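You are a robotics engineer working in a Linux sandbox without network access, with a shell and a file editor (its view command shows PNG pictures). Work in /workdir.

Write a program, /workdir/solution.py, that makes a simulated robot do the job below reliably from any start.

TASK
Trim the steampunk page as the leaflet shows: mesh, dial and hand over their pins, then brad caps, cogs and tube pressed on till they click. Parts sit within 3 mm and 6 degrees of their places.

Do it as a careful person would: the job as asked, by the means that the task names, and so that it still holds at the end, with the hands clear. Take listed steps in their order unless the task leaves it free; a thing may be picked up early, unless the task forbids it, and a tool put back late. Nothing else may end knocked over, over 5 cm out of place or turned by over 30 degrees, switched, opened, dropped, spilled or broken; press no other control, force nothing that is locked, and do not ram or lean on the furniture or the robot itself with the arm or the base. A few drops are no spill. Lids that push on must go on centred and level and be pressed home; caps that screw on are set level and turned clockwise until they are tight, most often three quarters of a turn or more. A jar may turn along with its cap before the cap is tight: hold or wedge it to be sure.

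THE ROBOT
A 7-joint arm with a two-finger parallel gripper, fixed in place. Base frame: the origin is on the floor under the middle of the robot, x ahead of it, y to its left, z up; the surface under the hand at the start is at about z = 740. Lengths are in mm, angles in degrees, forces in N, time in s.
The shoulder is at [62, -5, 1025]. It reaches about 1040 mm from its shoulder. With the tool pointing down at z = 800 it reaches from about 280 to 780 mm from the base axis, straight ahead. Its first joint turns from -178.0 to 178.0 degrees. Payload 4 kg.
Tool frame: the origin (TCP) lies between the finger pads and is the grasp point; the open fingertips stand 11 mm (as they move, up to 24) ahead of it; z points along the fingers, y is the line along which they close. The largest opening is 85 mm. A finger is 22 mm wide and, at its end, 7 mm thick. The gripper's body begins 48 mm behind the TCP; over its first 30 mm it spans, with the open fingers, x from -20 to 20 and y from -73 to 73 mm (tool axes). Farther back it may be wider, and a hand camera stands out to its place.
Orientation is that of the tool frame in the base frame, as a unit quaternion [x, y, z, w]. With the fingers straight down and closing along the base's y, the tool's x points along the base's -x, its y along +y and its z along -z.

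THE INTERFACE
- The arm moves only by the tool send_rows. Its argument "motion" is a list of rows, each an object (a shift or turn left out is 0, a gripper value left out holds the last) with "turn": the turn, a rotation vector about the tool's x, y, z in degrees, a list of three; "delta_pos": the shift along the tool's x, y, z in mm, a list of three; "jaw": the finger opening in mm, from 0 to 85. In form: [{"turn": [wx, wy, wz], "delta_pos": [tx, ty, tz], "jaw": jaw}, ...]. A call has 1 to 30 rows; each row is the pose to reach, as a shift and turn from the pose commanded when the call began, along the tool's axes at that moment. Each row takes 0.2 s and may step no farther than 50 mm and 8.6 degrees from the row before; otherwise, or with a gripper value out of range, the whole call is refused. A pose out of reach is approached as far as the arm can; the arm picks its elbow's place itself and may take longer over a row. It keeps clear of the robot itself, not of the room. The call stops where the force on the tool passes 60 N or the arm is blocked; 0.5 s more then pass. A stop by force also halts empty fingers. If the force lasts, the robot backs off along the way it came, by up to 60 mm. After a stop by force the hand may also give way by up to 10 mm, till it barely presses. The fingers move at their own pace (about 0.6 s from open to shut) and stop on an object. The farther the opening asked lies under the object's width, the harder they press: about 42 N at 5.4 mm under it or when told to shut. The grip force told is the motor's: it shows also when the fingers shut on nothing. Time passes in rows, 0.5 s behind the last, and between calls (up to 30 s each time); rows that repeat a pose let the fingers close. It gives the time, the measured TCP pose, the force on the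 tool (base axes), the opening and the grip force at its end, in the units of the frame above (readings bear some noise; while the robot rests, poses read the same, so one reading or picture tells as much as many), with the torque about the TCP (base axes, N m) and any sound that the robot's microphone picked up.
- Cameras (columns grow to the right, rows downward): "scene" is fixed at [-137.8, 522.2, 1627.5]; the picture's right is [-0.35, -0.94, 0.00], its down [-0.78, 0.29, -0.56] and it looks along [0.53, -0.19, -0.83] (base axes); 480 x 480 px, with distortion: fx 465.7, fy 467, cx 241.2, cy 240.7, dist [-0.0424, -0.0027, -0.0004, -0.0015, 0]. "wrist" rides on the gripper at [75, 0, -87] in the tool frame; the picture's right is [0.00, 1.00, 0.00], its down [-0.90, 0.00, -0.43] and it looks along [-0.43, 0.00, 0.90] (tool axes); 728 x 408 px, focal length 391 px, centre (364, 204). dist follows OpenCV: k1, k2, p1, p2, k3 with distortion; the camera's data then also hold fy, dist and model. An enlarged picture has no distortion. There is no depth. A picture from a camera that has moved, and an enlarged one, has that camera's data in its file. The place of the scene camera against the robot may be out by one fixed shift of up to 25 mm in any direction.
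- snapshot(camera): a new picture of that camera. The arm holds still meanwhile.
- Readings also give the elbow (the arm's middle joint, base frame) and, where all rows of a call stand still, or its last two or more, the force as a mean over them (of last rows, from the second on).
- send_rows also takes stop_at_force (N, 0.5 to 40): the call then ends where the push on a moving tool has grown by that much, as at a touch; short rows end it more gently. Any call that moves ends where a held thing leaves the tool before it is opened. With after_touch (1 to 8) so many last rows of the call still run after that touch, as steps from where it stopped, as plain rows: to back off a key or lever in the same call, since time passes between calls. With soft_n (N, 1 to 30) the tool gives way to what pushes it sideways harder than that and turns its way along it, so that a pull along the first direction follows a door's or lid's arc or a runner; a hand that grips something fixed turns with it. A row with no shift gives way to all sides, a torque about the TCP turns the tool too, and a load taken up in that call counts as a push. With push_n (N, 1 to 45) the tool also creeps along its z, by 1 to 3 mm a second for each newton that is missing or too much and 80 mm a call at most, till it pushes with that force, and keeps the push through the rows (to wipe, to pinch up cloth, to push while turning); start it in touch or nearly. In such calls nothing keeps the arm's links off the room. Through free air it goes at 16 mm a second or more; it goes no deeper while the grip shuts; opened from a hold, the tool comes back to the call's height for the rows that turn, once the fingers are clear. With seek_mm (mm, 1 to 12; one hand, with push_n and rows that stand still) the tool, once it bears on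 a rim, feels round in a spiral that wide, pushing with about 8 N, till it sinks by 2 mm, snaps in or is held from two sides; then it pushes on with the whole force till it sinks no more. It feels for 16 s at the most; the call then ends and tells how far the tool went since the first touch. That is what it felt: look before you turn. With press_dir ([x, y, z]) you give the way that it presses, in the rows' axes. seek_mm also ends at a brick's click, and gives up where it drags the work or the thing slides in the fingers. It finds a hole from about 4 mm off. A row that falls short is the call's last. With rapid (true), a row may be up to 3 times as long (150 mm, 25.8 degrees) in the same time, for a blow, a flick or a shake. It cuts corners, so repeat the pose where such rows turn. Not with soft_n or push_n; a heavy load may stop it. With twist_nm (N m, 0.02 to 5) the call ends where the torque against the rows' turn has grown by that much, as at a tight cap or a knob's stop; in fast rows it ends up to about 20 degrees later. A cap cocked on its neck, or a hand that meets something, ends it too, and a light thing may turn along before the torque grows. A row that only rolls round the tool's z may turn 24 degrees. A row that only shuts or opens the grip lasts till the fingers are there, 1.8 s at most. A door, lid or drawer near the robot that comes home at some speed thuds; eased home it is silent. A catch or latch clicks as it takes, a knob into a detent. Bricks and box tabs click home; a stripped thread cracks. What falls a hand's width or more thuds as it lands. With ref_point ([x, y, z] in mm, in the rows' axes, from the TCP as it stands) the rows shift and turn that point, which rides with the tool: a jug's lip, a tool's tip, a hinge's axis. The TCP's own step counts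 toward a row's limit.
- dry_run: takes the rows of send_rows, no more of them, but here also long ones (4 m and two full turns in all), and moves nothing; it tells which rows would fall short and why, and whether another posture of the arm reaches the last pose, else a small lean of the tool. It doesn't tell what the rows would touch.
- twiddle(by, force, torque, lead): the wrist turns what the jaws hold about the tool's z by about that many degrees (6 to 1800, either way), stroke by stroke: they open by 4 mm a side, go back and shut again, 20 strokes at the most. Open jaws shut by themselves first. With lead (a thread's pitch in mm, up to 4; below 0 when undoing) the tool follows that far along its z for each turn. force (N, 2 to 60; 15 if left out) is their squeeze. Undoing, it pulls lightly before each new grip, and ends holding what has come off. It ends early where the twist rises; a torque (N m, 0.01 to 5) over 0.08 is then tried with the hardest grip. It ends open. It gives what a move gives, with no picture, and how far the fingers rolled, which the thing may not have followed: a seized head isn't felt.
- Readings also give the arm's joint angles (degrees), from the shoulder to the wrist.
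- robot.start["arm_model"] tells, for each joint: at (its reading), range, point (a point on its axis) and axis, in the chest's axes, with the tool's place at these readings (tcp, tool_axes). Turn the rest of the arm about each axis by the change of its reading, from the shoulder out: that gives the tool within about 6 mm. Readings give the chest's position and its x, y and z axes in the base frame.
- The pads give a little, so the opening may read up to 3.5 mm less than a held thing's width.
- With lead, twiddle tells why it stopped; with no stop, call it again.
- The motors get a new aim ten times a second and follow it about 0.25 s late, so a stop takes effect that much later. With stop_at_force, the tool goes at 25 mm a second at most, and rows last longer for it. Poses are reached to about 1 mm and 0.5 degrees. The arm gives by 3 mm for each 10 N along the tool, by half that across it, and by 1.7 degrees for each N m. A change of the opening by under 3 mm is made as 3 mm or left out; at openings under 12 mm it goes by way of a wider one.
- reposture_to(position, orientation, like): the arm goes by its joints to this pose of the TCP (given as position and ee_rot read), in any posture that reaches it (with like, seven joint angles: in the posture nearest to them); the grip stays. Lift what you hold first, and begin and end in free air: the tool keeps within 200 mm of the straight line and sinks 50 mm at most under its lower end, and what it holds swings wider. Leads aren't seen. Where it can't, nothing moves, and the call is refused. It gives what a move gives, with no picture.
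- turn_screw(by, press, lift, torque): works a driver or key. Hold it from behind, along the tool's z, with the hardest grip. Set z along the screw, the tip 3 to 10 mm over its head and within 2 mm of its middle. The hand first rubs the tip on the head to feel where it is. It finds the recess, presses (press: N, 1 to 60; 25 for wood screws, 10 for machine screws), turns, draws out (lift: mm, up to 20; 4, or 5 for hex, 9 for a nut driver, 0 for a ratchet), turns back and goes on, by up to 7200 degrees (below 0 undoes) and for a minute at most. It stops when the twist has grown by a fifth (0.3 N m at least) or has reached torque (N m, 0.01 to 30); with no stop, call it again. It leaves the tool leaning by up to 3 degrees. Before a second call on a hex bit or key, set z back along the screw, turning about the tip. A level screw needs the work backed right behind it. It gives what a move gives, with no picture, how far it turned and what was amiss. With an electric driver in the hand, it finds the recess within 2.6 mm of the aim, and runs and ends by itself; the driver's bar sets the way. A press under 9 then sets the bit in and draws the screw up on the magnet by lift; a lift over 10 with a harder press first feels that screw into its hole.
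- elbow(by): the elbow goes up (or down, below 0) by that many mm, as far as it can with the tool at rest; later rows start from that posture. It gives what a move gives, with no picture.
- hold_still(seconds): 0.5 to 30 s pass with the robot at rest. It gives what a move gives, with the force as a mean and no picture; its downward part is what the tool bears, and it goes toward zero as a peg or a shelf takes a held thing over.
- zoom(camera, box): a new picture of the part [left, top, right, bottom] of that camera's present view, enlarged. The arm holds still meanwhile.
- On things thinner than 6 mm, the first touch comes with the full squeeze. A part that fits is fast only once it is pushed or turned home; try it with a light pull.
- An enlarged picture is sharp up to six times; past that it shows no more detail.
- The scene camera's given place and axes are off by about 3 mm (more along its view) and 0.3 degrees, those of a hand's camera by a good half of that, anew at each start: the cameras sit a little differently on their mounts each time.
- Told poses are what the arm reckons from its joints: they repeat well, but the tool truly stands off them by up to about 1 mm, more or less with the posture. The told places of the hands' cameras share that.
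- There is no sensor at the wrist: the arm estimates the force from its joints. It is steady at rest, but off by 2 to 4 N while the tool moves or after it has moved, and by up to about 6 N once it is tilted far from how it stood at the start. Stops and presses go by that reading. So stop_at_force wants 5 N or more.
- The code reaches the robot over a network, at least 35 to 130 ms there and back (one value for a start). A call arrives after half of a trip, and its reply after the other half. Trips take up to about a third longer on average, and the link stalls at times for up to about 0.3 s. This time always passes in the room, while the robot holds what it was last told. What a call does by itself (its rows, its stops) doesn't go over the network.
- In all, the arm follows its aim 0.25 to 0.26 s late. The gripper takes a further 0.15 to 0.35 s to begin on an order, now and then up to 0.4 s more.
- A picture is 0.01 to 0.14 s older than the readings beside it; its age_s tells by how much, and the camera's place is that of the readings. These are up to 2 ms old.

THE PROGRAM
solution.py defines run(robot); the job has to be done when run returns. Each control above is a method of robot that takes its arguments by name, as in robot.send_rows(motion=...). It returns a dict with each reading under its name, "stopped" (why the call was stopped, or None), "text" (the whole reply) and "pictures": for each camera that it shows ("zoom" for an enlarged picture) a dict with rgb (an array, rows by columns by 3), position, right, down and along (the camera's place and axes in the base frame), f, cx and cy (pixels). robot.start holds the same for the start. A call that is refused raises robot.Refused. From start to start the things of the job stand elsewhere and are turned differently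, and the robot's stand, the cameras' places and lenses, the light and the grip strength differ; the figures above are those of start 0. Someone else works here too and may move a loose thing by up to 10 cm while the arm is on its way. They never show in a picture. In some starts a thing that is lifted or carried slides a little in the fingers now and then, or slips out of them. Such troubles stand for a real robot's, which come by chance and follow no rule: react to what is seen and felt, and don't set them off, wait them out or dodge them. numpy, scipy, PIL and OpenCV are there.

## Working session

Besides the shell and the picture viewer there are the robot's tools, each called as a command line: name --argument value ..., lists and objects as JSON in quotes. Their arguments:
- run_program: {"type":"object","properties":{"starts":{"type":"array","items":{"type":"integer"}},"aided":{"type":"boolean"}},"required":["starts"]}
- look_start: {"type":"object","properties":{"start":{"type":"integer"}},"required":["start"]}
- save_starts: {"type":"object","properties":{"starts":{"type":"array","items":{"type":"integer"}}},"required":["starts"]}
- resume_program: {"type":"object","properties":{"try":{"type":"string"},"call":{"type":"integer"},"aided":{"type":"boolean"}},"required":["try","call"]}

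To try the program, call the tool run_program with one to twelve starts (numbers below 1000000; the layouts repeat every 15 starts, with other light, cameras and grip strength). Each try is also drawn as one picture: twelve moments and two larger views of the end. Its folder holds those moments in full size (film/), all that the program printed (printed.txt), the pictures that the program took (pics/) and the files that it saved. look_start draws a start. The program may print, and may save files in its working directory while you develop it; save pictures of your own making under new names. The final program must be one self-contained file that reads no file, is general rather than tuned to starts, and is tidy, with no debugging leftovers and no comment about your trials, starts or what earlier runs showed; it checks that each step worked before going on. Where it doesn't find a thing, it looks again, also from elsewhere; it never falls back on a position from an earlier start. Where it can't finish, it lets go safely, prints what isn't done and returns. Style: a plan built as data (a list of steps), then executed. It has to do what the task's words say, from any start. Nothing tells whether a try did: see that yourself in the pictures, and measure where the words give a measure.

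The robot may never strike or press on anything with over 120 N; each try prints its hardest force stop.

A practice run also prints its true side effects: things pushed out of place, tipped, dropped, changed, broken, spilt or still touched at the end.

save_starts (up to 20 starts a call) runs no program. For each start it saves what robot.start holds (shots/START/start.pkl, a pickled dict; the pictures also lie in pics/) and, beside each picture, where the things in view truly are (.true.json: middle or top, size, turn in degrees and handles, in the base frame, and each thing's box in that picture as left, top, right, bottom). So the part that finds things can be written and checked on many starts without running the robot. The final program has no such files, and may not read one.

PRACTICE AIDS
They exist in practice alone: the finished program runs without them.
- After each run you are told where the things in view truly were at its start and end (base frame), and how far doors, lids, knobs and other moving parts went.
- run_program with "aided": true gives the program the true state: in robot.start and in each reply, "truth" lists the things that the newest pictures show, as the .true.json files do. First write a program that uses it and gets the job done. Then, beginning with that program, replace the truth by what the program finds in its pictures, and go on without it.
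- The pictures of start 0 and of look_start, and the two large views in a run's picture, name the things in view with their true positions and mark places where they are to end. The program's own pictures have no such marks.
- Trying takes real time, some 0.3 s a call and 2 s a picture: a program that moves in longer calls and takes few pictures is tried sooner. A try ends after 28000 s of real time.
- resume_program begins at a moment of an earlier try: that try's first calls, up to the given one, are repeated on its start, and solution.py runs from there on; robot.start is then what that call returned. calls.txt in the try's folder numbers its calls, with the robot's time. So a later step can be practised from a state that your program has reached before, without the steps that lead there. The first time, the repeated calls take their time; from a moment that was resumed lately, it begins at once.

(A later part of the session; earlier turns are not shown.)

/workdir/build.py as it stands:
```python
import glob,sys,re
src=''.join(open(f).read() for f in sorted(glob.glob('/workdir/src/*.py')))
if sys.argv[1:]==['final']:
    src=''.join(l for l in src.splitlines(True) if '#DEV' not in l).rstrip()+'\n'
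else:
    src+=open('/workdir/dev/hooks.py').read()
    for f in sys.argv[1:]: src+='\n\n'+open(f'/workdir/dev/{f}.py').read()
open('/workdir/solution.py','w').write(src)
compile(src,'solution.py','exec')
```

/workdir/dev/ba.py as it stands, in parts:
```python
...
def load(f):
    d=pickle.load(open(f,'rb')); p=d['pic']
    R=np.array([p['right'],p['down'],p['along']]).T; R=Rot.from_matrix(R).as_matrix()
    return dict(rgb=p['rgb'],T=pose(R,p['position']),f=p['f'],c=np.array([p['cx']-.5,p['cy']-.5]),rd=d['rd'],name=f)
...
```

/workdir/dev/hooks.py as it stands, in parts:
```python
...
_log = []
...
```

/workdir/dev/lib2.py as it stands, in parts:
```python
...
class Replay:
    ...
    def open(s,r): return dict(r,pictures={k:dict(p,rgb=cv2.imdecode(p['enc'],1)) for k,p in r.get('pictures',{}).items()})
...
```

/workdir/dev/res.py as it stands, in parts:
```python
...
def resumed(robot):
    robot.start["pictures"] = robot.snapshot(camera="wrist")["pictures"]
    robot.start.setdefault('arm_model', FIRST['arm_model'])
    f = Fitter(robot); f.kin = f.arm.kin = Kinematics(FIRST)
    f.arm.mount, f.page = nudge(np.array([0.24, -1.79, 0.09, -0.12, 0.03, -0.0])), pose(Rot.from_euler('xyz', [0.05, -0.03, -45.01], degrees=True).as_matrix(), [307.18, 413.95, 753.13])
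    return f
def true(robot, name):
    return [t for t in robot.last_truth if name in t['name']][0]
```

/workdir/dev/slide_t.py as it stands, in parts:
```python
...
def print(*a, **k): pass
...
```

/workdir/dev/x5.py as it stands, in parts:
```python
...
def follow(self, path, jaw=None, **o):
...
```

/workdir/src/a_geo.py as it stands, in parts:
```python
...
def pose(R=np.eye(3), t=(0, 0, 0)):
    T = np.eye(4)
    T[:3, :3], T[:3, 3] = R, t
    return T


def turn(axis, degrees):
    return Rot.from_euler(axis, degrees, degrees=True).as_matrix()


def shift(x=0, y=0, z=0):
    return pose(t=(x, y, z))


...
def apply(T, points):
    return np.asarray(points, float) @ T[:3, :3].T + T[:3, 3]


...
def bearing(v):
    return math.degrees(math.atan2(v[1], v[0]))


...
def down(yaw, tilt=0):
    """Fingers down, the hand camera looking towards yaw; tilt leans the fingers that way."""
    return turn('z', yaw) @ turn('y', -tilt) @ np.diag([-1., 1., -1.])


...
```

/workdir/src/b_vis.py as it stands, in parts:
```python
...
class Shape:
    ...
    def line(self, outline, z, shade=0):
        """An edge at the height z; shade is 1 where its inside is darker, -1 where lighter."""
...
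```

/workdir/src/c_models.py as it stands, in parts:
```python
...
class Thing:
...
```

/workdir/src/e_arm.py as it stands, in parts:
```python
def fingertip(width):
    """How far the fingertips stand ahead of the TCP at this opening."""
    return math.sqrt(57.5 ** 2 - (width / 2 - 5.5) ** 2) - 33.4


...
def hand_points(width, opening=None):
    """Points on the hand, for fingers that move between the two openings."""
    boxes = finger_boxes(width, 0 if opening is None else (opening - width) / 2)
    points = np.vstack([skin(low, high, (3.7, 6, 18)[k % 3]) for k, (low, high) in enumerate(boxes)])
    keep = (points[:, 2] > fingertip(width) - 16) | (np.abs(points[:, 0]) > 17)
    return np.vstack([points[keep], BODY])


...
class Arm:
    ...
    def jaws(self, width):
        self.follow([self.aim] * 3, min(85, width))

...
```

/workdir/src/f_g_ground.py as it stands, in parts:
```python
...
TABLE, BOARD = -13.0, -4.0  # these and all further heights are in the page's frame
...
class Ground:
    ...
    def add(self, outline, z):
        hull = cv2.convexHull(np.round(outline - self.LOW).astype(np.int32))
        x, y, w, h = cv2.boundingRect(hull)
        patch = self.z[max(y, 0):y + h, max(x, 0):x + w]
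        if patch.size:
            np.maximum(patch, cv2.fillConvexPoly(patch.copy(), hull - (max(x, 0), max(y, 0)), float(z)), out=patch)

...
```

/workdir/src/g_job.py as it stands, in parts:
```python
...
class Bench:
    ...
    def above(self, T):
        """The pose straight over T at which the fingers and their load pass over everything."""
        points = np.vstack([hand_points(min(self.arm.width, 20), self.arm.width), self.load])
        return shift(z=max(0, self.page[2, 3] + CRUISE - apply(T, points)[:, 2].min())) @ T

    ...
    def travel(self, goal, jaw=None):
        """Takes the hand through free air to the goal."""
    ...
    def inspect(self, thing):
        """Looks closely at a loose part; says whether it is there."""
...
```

run_program --starts '[52,55,47,48]' --aided true

```text
start 52: the program ran to its end; ended at 525 s after 196 calls; force stops 0; side effects: none; picture: runs/032_start52/film.png
truly, at the start (base frame, mm): stiffened mesh patch middle [237.0, 576.0, 758.0], turned -45.0 degrees; pocket watch dial middle [612.0, 268.0, 751.0], turned -128.0 degrees; red watch hand middle [570.0, 355.0, 753.0], turned 101.0 degrees; silver brad cap middle [387.0, 164.0, 755.0], turned -107.0 degrees; silver brad cap middle [403.0, 212.0, 755.0], turned 11.0 degrees; silver brad cap middle [354.0, 273.0, 755.0], turned 137.0 degrees; large page cog middle [60.0, 448.0, 755.0], turned 162.0 degrees; middle page cog middle [31.0, 563.0, 756.0], turned 9.0 degrees; small page cog middle [143.0, 601.0, 756.0], turned -9.0 degrees; teal glitter tube middle [138.0, 705.0, 747.0], turned -126.0 degrees; mesh-printed board page middle [308.0, 414.0, 763.0], turned -45.0 degrees; page project board middle [308.0, 414.0, 748.0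], turned -45.0 degrees; page leaflet middle [497.0, 673.0, 873.0], turned -51.0 degrees
truly, at the end (base frame, mm): stiffened mesh patch middle [276.0, 480.0, 760.0], turned -45.0 degrees; pocket watch dial middle [612.0, 268.0, 751.0], turned -128.0 degrees; red watch hand middle [570.0, 355.0, 753.0], turned 101.0 degrees; silver brad cap middle [387.0, 164.0, 755.0], turned -107.0 degrees; silver brad cap middle [354.0, 273.0, 755.0], turned 137.0 degrees; large page cog middle [60.0, 448.0, 755.0], turned 162.0 degrees; middle page cog middle [31.0, 563.0, 756.0], turned 9.0 degrees; small page cog middle [143.0, 601.0, 756.0], turned -9.0 degrees; teal glitter tube middle [138.0, 705.0, 747.0], turned -126.0 degrees; mesh-printed board page middle [308.0, 413.0, 763.0], turned -45.0 degrees; page project board middle [308.0, 414.0, 748.0], turned -45.0 degrees; page leaflet middle [497.0, 673.0, 873.0], turned -51.0 degrees

start 55: the program ran to its end; ended at 130 s after 62 calls; force stops 0; side effects: none; picture: runs/032_start55/film.png
truly, at the start (base frame, mm): stiffened mesh patch middle [525.0, 340.0, 758.0], turned -90.0 degrees; pocket watch dial middle [609.0, -12.0, 752.0], turned -14.0 degrees; red watch hand middle [575.0, -110.0, 753.0], turned -114.0 degrees; silver brad cap middle [334.0, -57.0, 755.0], turned -107.0 degrees; silver brad cap middle [435.0, 30.0, 755.0], turned -115.0 degrees; silver brad cap middle [395.0, 29.0, 755.0], turned -4.0 degrees; large page cog middle [431.0, 460.0, 756.0], turned 2.0 degrees; middle page cog middle [359.0, 477.0, 756.0], turned -54.0 degrees; small page cog middle [362.0, 389.0, 756.0], turned -179.0 degrees; teal glitter tube middle [561.0, 462.0, 756.0], turned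 -19.0 degrees; mesh-printed board page middle [460.0, 175.0, 763.0], turned -90.0 degrees; page project board middle [460.0, 175.0, 748.0], turned -90.0 degrees; page leaflet middle [804.0, 188.0, 873.0], turned -84.0 degrees
truly, at the end (base frame, mm): stiffened mesh patch middle [495.0, 225.0, 754.0], turned -90.0 degrees; pocket watch dial middle [609.0, -12.0, 752.0], turned -14.0 degrees; red watch hand middle [575.0, -110.0, 753.0], turned -114.0 degrees; silver brad cap middle [334.0, -57.0, 755.0], turned -107.0 degrees; silver brad cap middle [435.0, 30.0, 755.0], turned -115.0 degrees; silver brad cap middle [395.0, 29.0, 755.0], turned -4.0 degrees; large page cog middle [431.0, 460.0, 756.0], turned 2.0 degrees; middle page cog middle [359.0, 477.0, 756.0], turned -54.0 degrees; small page cog middle [362.0, 389.0, 756.0], turned -179.0 degrees; teal glitter tube middle [560.0, 461.0, 756.0], turned -19.0 degrees; mesh-printed board page middle [460.0, 175.0, 763.0], turned -90.0 degrees; page project board middle [460.0, 175.0, 748.0], turned -90.0 degrees; page leaflet middle [804.0, 188.0, 873.0], turned -84.0 degrees

start 47: the program ran to its end; ended at 557 s after 193 calls; force stops 0; side effects: none; picture: runs/032_start47/film.png
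truly, at the start (base frame, mm): stiffened mesh patch middle [272.0, 612.0, 758.0], turned -45.0 degrees; pocket watch dial middle [551.0, 367.0, 753.0], turned 84.0 degrees; red watch hand middle [638.0, 353.0, 753.0], turned 33.0 degrees; silver brad cap middle [288.0, 271.0, 746.0], turned 141.0 degrees; silver brad cap middle [371.0, 297.0, 755.0], turned -173.0 degrees; silver brad cap middle [338.0, 253.0, 755.0], turned 146.0 degrees; large page cog middle [117.0, 526.0, 756.0], turned 95.0 degrees; middle page cog middle [27.0, 591.0, 752.0], turned -79.0 degrees; small page cog middle [212.0, 628.0, 756.0], turned 121.0 degrees; teal glitter tube middle [169.0, 801.0, 747.0], turned -143.0 degrees
truly, at the end (base frame, mm): stiffened mesh patch middle [330.0, 523.0, 761.0], turned -49.0 degrees; pocket watch dial middle [551.0, 367.0, 753.0], turned 84.0 degrees; red watch hand middle [638.0, 353.0, 753.0], turned 33.0 degrees; silver brad cap middle [288.0, 271.0, 746.0], turned 141.0 degrees; silver brad cap middle [371.0, 297.0, 755.0], turned -173.0 degrees; silver brad cap middle [338.0, 253.0, 755.0], turned 146.0 degrees; large page cog middle [117.0, 526.0, 756.0], turned 95.0 degrees; middle page cog middle [27.0, 591.0, 752.0], turned -79.0 degrees; small page cog middle [212.0, 628.0, 756.0], turned 121.0 degrees; teal glitter tube middle [169.0, 801.0, 747.0], turned -143.0 degrees; mesh-printed board page middle [343.0, 449.0, 763.0], turned -45.0 degrees; page project board middle [343.0, 449.0, 748.0], turned -45.0 degrees; page leaflet middle [569.0, 700.0, 873.0], turned -62.0 degrees

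start 48: the program ran to its end; ended at 125 s after 63 calls; force stops 0; side effects: none; picture: runs/032_start48/film.png
truly, at the start (base frame, mm): stiffened mesh patch middle [308.0, 576.0, 758.0], turned -45.0 degrees; pocket watch dial middle [605.0, 403.0, 751.0], turned 47.0 degrees; red watch hand middle [572.0, 297.0, 753.0], turned 21.0 degrees; silver brad cap middle [460.0, 197.0, 755.0], turned -73.0 degrees; silver brad cap middle [409.0, 247.0, 755.0], turned 106.0 degrees; silver brad cap middle [423.0, 185.0, 755.0], turned 57.0 degrees; large page cog middle [244.0, 517.0, 756.0], turned -35.0 degrees; middle page cog middle [130.0, 468.0, 756.0], turned -135.0 degrees; small page cog middle [84.0, 569.0, 753.0], turned -5.0 degrees; teal glitter tube middle [306.0, 731.0, 751.0], turned -126.0 degrees; mesh-printed board page middle [378.0, 414.0, 763.0], turned -45.0 degrees; page project board middle [378.0, 414.0, 748.0], turned -45.0 degrees
truly, at the end (base frame, mm): stiffened mesh patch middle [368.0, 474.0, 754.0], turned -46.0 degrees; pocket watch dial middle [605.0, 403.0, 751.0], turned 47.0 degrees; red watch hand middle [572.0, 297.0, 753.0], turned 21.0 degrees; silver brad cap middle [460.0, 197.0, 755.0], turned -73.0 degrees; silver brad cap middle [409.0, 247.0, 755.0], turned 106.0 degrees; silver brad cap middle [423.0, 185.0, 755.0], turned 57.0 degrees; large page cog middle [244.0, 517.0, 756.0], turned -36.0 degrees; middle page cog middle [130.0, 468.0, 756.0], turned -135.0 degrees; small page cog middle [84.0, 569.0, 753.0], turned -5.0 degrees; teal glitter tube middle [306.0, 731.0, 751.0], turned -126.0 degrees; mesh-printed board page middle [378.0, 414.0, 763.0], turned -45.0 degrees;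 page project board middle [378.0, 414.0, 748.0], turned -45.0 degrees; page leaflet middle [605.0, 636.0, 873.0], turned -49.0 degrees
```

```bash
cd /workdir; for s in 52 55 47 48; do echo "#### $s"; grep -v "seen\|hunch\|elbow\|calibrated\|  pre \| travel \|gripped\| page 0\|grip cost [59].00" runs/032_start$s/log.txt | cut -c1-150 | head -60; done
```

```text
#### 52
 close mesh 0.88 [-165.1 64.6 5.2] tilt 0
 grip cost 1.74 ((0.0), (0.0), (61), ([ 0. , 0. , -2.89]), (5.1), (-2.9))
 pre 0.85 [ 0.2 -0.2 -0.2 -0.2 0.1 -0. ]
DROP 5 of 13 [-107. 50. 66.]
LANDED [-109. 49. 4.] 0 15
TROUBLE it slipped out of the fingers
 close mesh 0.80 [-109.4 48.9 3.6] tilt 15
 shove -0.14 24 0.0 [[-147.8, 48.7, -4.0], [-134.8, 48.7, -4.0]] 0.0
 shoved [-0.1 0.2 0.1 -0. 0.3 -0.2] [-0.4, 2.6, -1.3]
 close mesh 0.87 [-99. 49.9 5.2] tilt 0
 grip cost 1.79 ((0.0), (0.0), (61), ([ 0. , 0. , -2.89]), (1.1), (-2.9))
 pre 0.85 [ 0.1 -0.1 -0.2 -0.2 0.1 0.2]
DROP 1 of 7 [-83. 44. 66.]
LANDED [-81. 44. 4.] 0 6
TROUBLE it slipped out of the fingers
 close mesh 0.86 [-82. 43.9 3.6] tilt 6
 shove 0.28 10 0.0 [[-43.5, 44.0, 0.3], [-65.5, 43.9, 0.3]] 0.0
 shoved [ 0.1 -0. -0.1 0. 0.1 0. ] [-0.3, 1.1, 0.3]
 close mesh 0.61 [-107.2 54.8 3.7] tilt 11
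 grip cost 4.08 ((11.0), (0.0), (61), ([-32. , 0. , -0.79]), (1.4), (-0.8))
 pre 0.84 [-0.4 -0.1 0. -0. -0. -0.1]
DROP 6 of 9 [-56. 69. 67.]
LANDED [-59. 39. 9.] 178 17
TROUBLE it slipped out of the fingers
 close mesh 0.84 [-59.7 38.6 8.4] tilt 17
 shove -0.07 24 0.0 [[-57.5, 95.3, -0.1], [-58.1, 76.3, -0.0]] -0.0
 shoved [-0.5 0. -0.2 -0.2 0.2 0. ] [-1.3, 2.6, -0.4]
 close mesh 0.84 [-66.1 22. 7. ] tilt 14
TROUBLE there is no way to take it
 close mesh 0.83 [-65.9 21.8 6.9] tilt 14
 shove 3.98 0 0.0 [[-63.2, 78.5, 1.2], [-65.6, 23.5, 1.3]] -0.0
 shoved [ 0.6 -0.1 0.1 0.1 -0.2 -0.2] [-1.3, 2.2, -0.4]
 close mesh 0.82 [-69.3 -30.1 6.8] tilt 13
TROUBLE there is no way to take it
 close mesh 0.82 [-69.4 -30.2 6.5] tilt 13
TROUBLE there is no way to take it
 close mesh 0.83 [-69.5 -30.3 6.4] tilt 13
TROUBLE there is no way to take it
 close mesh 0.82 [-69.4 -30.3 6.5] tilt 13
TROUBLE there is no way to take it
 close mesh 0.83 [-69.6 -30.2 6.5] tilt 13
TROUBLE there is no way to take it
 close mesh 0.83 [-69.4 -30.2 6.7] tilt 13
 shove 3.76 24 0.0 [[-69.1, -86.9, -0.0], [-69.1, -28.9, -0.0]] 0.0
 shoved [-0.1 0.1 0.1 0. -0.1 -0. ] [-2.1, 2.4, 0.0]
 close mesh 0.84 [-69.4 24.8 6.9] tilt 13
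TROUBLE there is no way to take it
 close mesh 0.83 [-69.3 24.9 6.7] tilt 13
TROUBLE there is no way to take it
 close mesh 0.71 [-69.2 24.8 7.1] tilt 14
TROUBLE there is no way to take it
 close mesh 0.84 [-69.3 24.9 6.3] tilt 13
TROUBLE there is no way to take it
 close mesh 0.84 [-69.3 24.8 6.7] tilt 14
TROUBLE there is no way to take it
Stopped mesh: there is no way to take it
#### 55
 close mesh 0.80 [-165.2 64.7 4.2] tilt 0
 grip cost 1.74 ((0.0), (0.0), (61), ([ 0. , 0. , -2.89]), (4.0), (-2.9))
 pre 0.85 [0.1 0. 0.1 0. 0.1 0. ]
DROP 11 of 13 [-50. 34. 66.]
LANDED [-50. 35. 1.] 0 0
TROUBLE it slipped out of the fingers
 close mesh 0.85 [-50.3 35. 0.6] tilt 0
 check 0.86 [ 0. -0.1 -0.5] [-0.1 -0. -0.4] [ 0. 0.1 -0.4] [0.69 0.86]
FITTED
#### 47
 close mesh 0.76 [-164.9 64.5 4.4] tilt 0
 grip cost 1.74 ((0.0), (0.0), (61), ([ 0. , 0. , -2.89]), (4.3), (-2.9))
 pre 0.81 [ 0. 0.3 0. -0.1 0.1 -0.1]
DROP 5 of 13 [-108. 50. 66.]
LANDED [-108. 50. 4.] 179 16
TROUBLE it slipped out of the fingers
 close mesh 0.59 [-107.6 50. 3.2] tilt 15
 shove 1.22 24 0.0 [[-68.6, 49.7, 4.0], [-84.6, 49.9, 4.0]] -0.0
 shoved [ 1.9 -0.5 0.7 -0.1 0.3 0.1] [2.1, -2.4, -0.2]
 close mesh 0.53 [-119.2 50.6 0.6] tilt 11
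 close mesh 0.73 [-118.7 50.7 1.8] tilt 11
 shove 1.59 10 0.0 [[-119.1, -6.0, -3.6], [-118.1, 79.0, -3.6]] -0.0
 ! stopped in row 4: the force on the tool changed by as much a [0.3, -0.5, 4.0]
 shoved [81.7 0.2 -1.5 0.1 0.1 -0.1] [0.3, -0.5, 4.0]
 close mesh 0.79 [-119.2 53.7 1.4] tilt 11
 shove 1.52 10 0.0 [[-119.2, -3.0, -3.6], [-118.8, 79.0, -3.6]] -0.0
 shoved [ 1. 2.1 0.3 -0.1 -0.1 0. ] [-5.3, -0.9, 3.3]
 close mesh 0.68 [-121.6 132.1 -1.3] tilt 9
 grip cost 3.03 ((2.0), (10.0), (61), ([-28.1 , 0. , -6.49]), (3.6), (-3.5))
 pre 0.76 [-0.1 -0.6 -0.1 -0.1 0.1 -0.1]
DROP 8 of 16 [-78. 101. 67.]
LANDED [-81. 74. 4.] 171 5
TROUBLE it slipped out of the fingers
 close mesh 0.61 [-81. 74.2 3.1] tilt 5
 shove -0.04 24 0.0 [[-42.8, 68.3, 0.1], [-64.6, 71.6, -0.0]] 0.0
 shoved [ 0.3 -0.1 0.1 -0.1 -0.1 -0.3] [0.1, -0.8, 0.6]
 close mesh 0.61 [-100.7 77.6 4. ] tilt 1
 grip cost 2.40 ((1.0), (0.0), (61), ([ 0. , 0. , -1.49]), (0.9), (-1.5))
 pre 0.82 [-0.1 0.4 0.2 0.1 0.1 -0.6]
DROP 4 of 7 [-58. 42. 66.]
LANDED [-61. 43. 8.] 176 16
TROUBLE it slipped out of the fingers
 close mesh 0.67 [-61.3 42.8 8.2] tilt 15
TROUBLE there is no way to take it
 close mesh 0.65 [-61.5 42.9 7.9] tilt 15
TROUBLE there is no way to take it
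 close mesh 0.80 [-61.1 43. 7.8] tilt 16
TROUBLE there is no way to take it
 close mesh 0.83 [-61.4 43. 8.3] tilt 15
TROUBLE there is no way to take it
 close mesh 0.84 [-61.2 43. 8. ] tilt 15
TROUBLE there is no way to take it
 close mesh 0.80 [-61.2 43. 7.9] tilt 15
TROUBLE there is no way to take it
 close mesh 0.78 [-61.2 43. 7.7] tilt 15
TROUBLE there is no way to take it
 close mesh 0.81 [-61.3 42.9 7.8] tilt 14
TROUBLE there is no way to take it
 close mesh 0.66 [-61.5 42.6 7.9] tilt 15
TROUBLE there is no way to take it
 close mesh 0.68 [-61.7 42.7 8.3] tilt 15
TROUBLE there is no way to take it
 close mesh 0.84 [-61.4 43. 8.2] tilt 15
TROUBLE there is no way to take it
Stopped mesh: there is no way to take it
#### 48
 close mesh 0.78 [-164.8 64.5 4.8] tilt 1
 grip cost 1.75 ((1.0), (0.0), (61), ([ 0. , 0. , -2.89]), (4.5), (-2.9))
 pre 0.84 [ 0.1 -0.4 -0.2 -0.3 0.1 0.1]
DROP 11 of 13 [-50. 35. 66.]
LANDED [-50. 36. 1.] 179 0
TROUBLE it slipped out of the fingers
 close mesh 0.69 [-50.2 34.9 0.6] tilt 1
 check 0.87 [-0.2 0.2 -0.2] [-0.4 -0.1 -0.8] [-0. -0.2 -0.1] [0.7 0.87]
FITTED
```

```bash
cd /workdir && python - <<'EOF'
import json
d=json.load(open('shots/7/pics/000_scene.true.json'))
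L=d if isinstance(d,list) else d['things'] if 'things' in d else d[list(d)[0]]
print([t for t in L if 'patch' in t['name']])
EOF
cat > dev/x4.py <<'EOF'
def run(robot):
    f = resumed(robot); arm = f.arm; kind = f.kinds['mesh']
    t = true(robot, 'patch'); thing = Thing(kind, pose(turn('z', t['yaw']), np.add(t['centre'], (0, 0, -1)))); f.things = [thing]
    floor = f.page[2, 3] + BOARD
    def show(s): print('  ', s, 'tip %.1f' % (apply(arm.T, hand_points(arm.width))[:, 2].min() - floor), arm.width, arm.reply['grasp_force'], arm.reply['contact_force'][2], true(robot, 'patch')['centre'][2], true(robot, 'patch')['tilt'], end=' |')
    for k, (pitch, w, depth) in enumerate([(p, w, d) for p in (15, 35, 55) for w, d in ((45.5, -0.5), (48.5, -0.5), (47.5, -2))]):
        if k % 2 == 0: f.inspect(thing); _log.pop()
        print(pitch, w, depth, end=' ')
        way = thing.T[:3, 1] * np.sign(thing.T[:2, 1] @ thing.T[:2, 3])
        R = down(bearing(way) + 180, -pitch)
        def at(d):
            T = pose(R, thing.T[:3, 3] - fingertip(50) * R[:, 2])
            return shift(z=floor + d - apply(T, hand_points(50))[:, 2].min()) @ T
        f.travel(f.above(at(10)), 56)
        arm.line(at(6), 5)
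        arm.line(at(depth), 1); show('down')
        arm.follow([at(depth)] * 4, w); show('shut')
        arm.line(at(10), 1); show('up')
        if true(robot, 'patch')['centre'][2] > 753:
            arm.line(at(0.5), 3)
        arm.jaws(58); arm.line(shift(z=30) @ arm.aim, 10); print()
EOF
python build.py res x4 main
```

```text
[{'name': 'stiffened mesh patch', 'centre': [237.0, 576.0, 758.0], 'size': [50.0, 86.0, 2.0], 'yaw': -45.0, 'tilt': 0, 'foot_top_z': [757.0, 759.0], 'box': [195, 187, 243, 217]}]
```

resume_program --try "026_start52" --call 106 --aided true

```text
start 52: the program ran to its end; ended at 472 s after 105 calls; force stops 0; side effects: none; picture: runs/033_start52/film.png
truly, at the start (base frame, mm): stiffened mesh patch middle [237.0, 576.0, 758.0], turned -45.0 degrees; pocket watch dial middle [612.0, 268.0, 751.0], turned -128.0 degrees; red watch hand middle [570.0, 355.0, 753.0], turned 101.0 degrees; silver brad cap middle [387.0, 164.0, 755.0], turned -107.0 degrees; silver brad cap middle [403.0, 212.0, 755.0], turned 11.0 degrees; silver brad cap middle [354.0, 273.0, 755.0], turned 137.0 degrees; large page cog middle [60.0, 448.0, 755.0], turned 162.0 degrees; middle page cog middle [31.0, 563.0, 756.0], turned 9.0 degrees; small page cog middle [143.0, 601.0, 756.0], turned -9.0 degrees; teal glitter tube middle [138.0, 705.0, 747.0], turned -126.0 degrees; mesh-printed board page middle [308.0, 414.0, 763.0], turned -45.0 degrees; page project board middle [308.0, 414.0, 748.0], turned -45.0 degrees; page leaflet middle [497.0, 673.0, 873.0], turned -51.0 degrees
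truly, at the end (base frame, mm): stiffened mesh patch middle [180.0, 512.0, 750.0], turned -49.0 degrees; pocket watch dial middle [612.0, 268.0, 751.0], turned -128.0 degrees; red watch hand middle [570.0, 355.0, 753.0], turned 101.0 degrees; silver brad cap middle [387.0, 164.0, 755.0], turned -107.0 degrees; silver brad cap middle [403.0, 212.0, 755.0], turned 11.0 degrees; silver brad cap middle [354.0, 273.0, 755.0], turned 137.0 degrees; middle page cog middle [31.0, 563.0, 756.0], turned 9.0 degrees; small page cog middle [143.0, 601.0, 756.0], turned -9.0 degrees; teal glitter tube middle [138.0, 705.0, 747.0], turned -126.0 degrees; mesh-printed board page middle [308.0, 414.0, 763.0], turned -45.0 degrees; page project board middle [308.0, 414.0, 748.0], turned -45.0 degrees; page leaflet middle [497.0, 673.0, 873.0], turned -51.0 degrees
```

```bash
cd /workdir && cat runs/033*/log.txt | cut -c1-220
```

```text
15 45.5 -0.5  elbow [107. 42. 37. 103. -28. 32. -16.] [-14.9, 271.1, 1337.9] [-0. 0.4 0.2 0.1 0. -0.1] [ 98. 39. 23. 103. -10. 29. -32.] [28.9, 262.8, 1352.0]
 down tip 0.3 56.0 0.1 0.0 750.0 0 | shut tip 0.3 50.1 17.6 3.0 750.0 0 | up tip 9.6 50.1 17.4 -1.4 759.0 0 |
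15 48.5 -0.5  down tip 0.9 55.6 0.0 -1.4 750.0 0 | shut tip 0.3 50.1 3.4 2.3 750.0 0 | up tip 9.7 50.1 3.1 -0.9 760.0 0 |
15 47.5 -2  down tip -0.0 56.4 0.2 2.4 750.0 0 | shut tip 0.2 50.1 16.4 5.1 750.0 0 | up tip 7.6 50.1 16.1 0.2 757.0 0 |
35 45.5 -0.5  down tip 0.4 55.6 0.0 0.4 750.0 0 | shut tip 0.3 50.1 17.5 2.5 750.0 0 | up tip 9.8 50.1 17.1 -1.6 759.0 0 |
35 48.5 -0.5  down tip 0.7 56.4 0.1 -0.9 750.0 0 | shut tip 0.1 50.1 4.7 0.7 750.0 0 | up tip 9.9 50.1 4.6 -1.1 760.0 0 |
35 47.5 -2  down tip -0.1 55.6 0.2 2.6 750.0 0 | shut tip 0.2 50.1 17.3 6.5 750.0 0 | up tip 10.0 50.1 16.6 -1.1 760.0 0 |
55 45.5 -0.5  elbow [ 73. 60. -45. 125. 115. 86. -157.] [172.9, 344.0, 1240.1] [-0. 0.2 -0.5 0.1 -0. -0.1] [ 98. 48. -9. 126. 113. 58. -170.] [24.2, 311.9, 1305.0]
 down tip 0.3 56.4 0.5 -0.3 750.0 0 | shut tip -0.0 50.1 18.2 2.3 750.0 0 | up tip 10.1 50.1 17.9 -0.5 760.0 0 |
55 48.5 -0.5  down tip 0.3 55.2 0.0 -0.5 750.0 0 | shut tip 0.4 50.1 42.3 1.1 750.0 0 | up tip 9.8 50.1 43.9 -2.5 758.0 8 |
 elbow [ 46. 44. -42. 101. 37. 50. -64.] [264.1, 200.9, 1333.0] [-0.5 0. 0.5 0. 0. -0. ] [ 58. 38. -21. 102. 18. 44. -48.] [199.9, 216.0, 1358.0]
55 47.5 -2  elbow [ 74. 59. -43. 125. 115. 85. -158.] [165.2, 341.9, 1246.0] [-0.2 0. 0.1 -0.1 -0.1 0.1] [ 95. 49. -13. 126. 112. 61. -169.] [40.0, 315.9, 1302.0]
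 down tip -0.0 56.4 0.3 0.7 750.0 0 | shut tip 0.2 50.1 16.7 3.8 750.0 0 | up tip 9.7 50.1 16.1 -1.8 759.0 0 |
```

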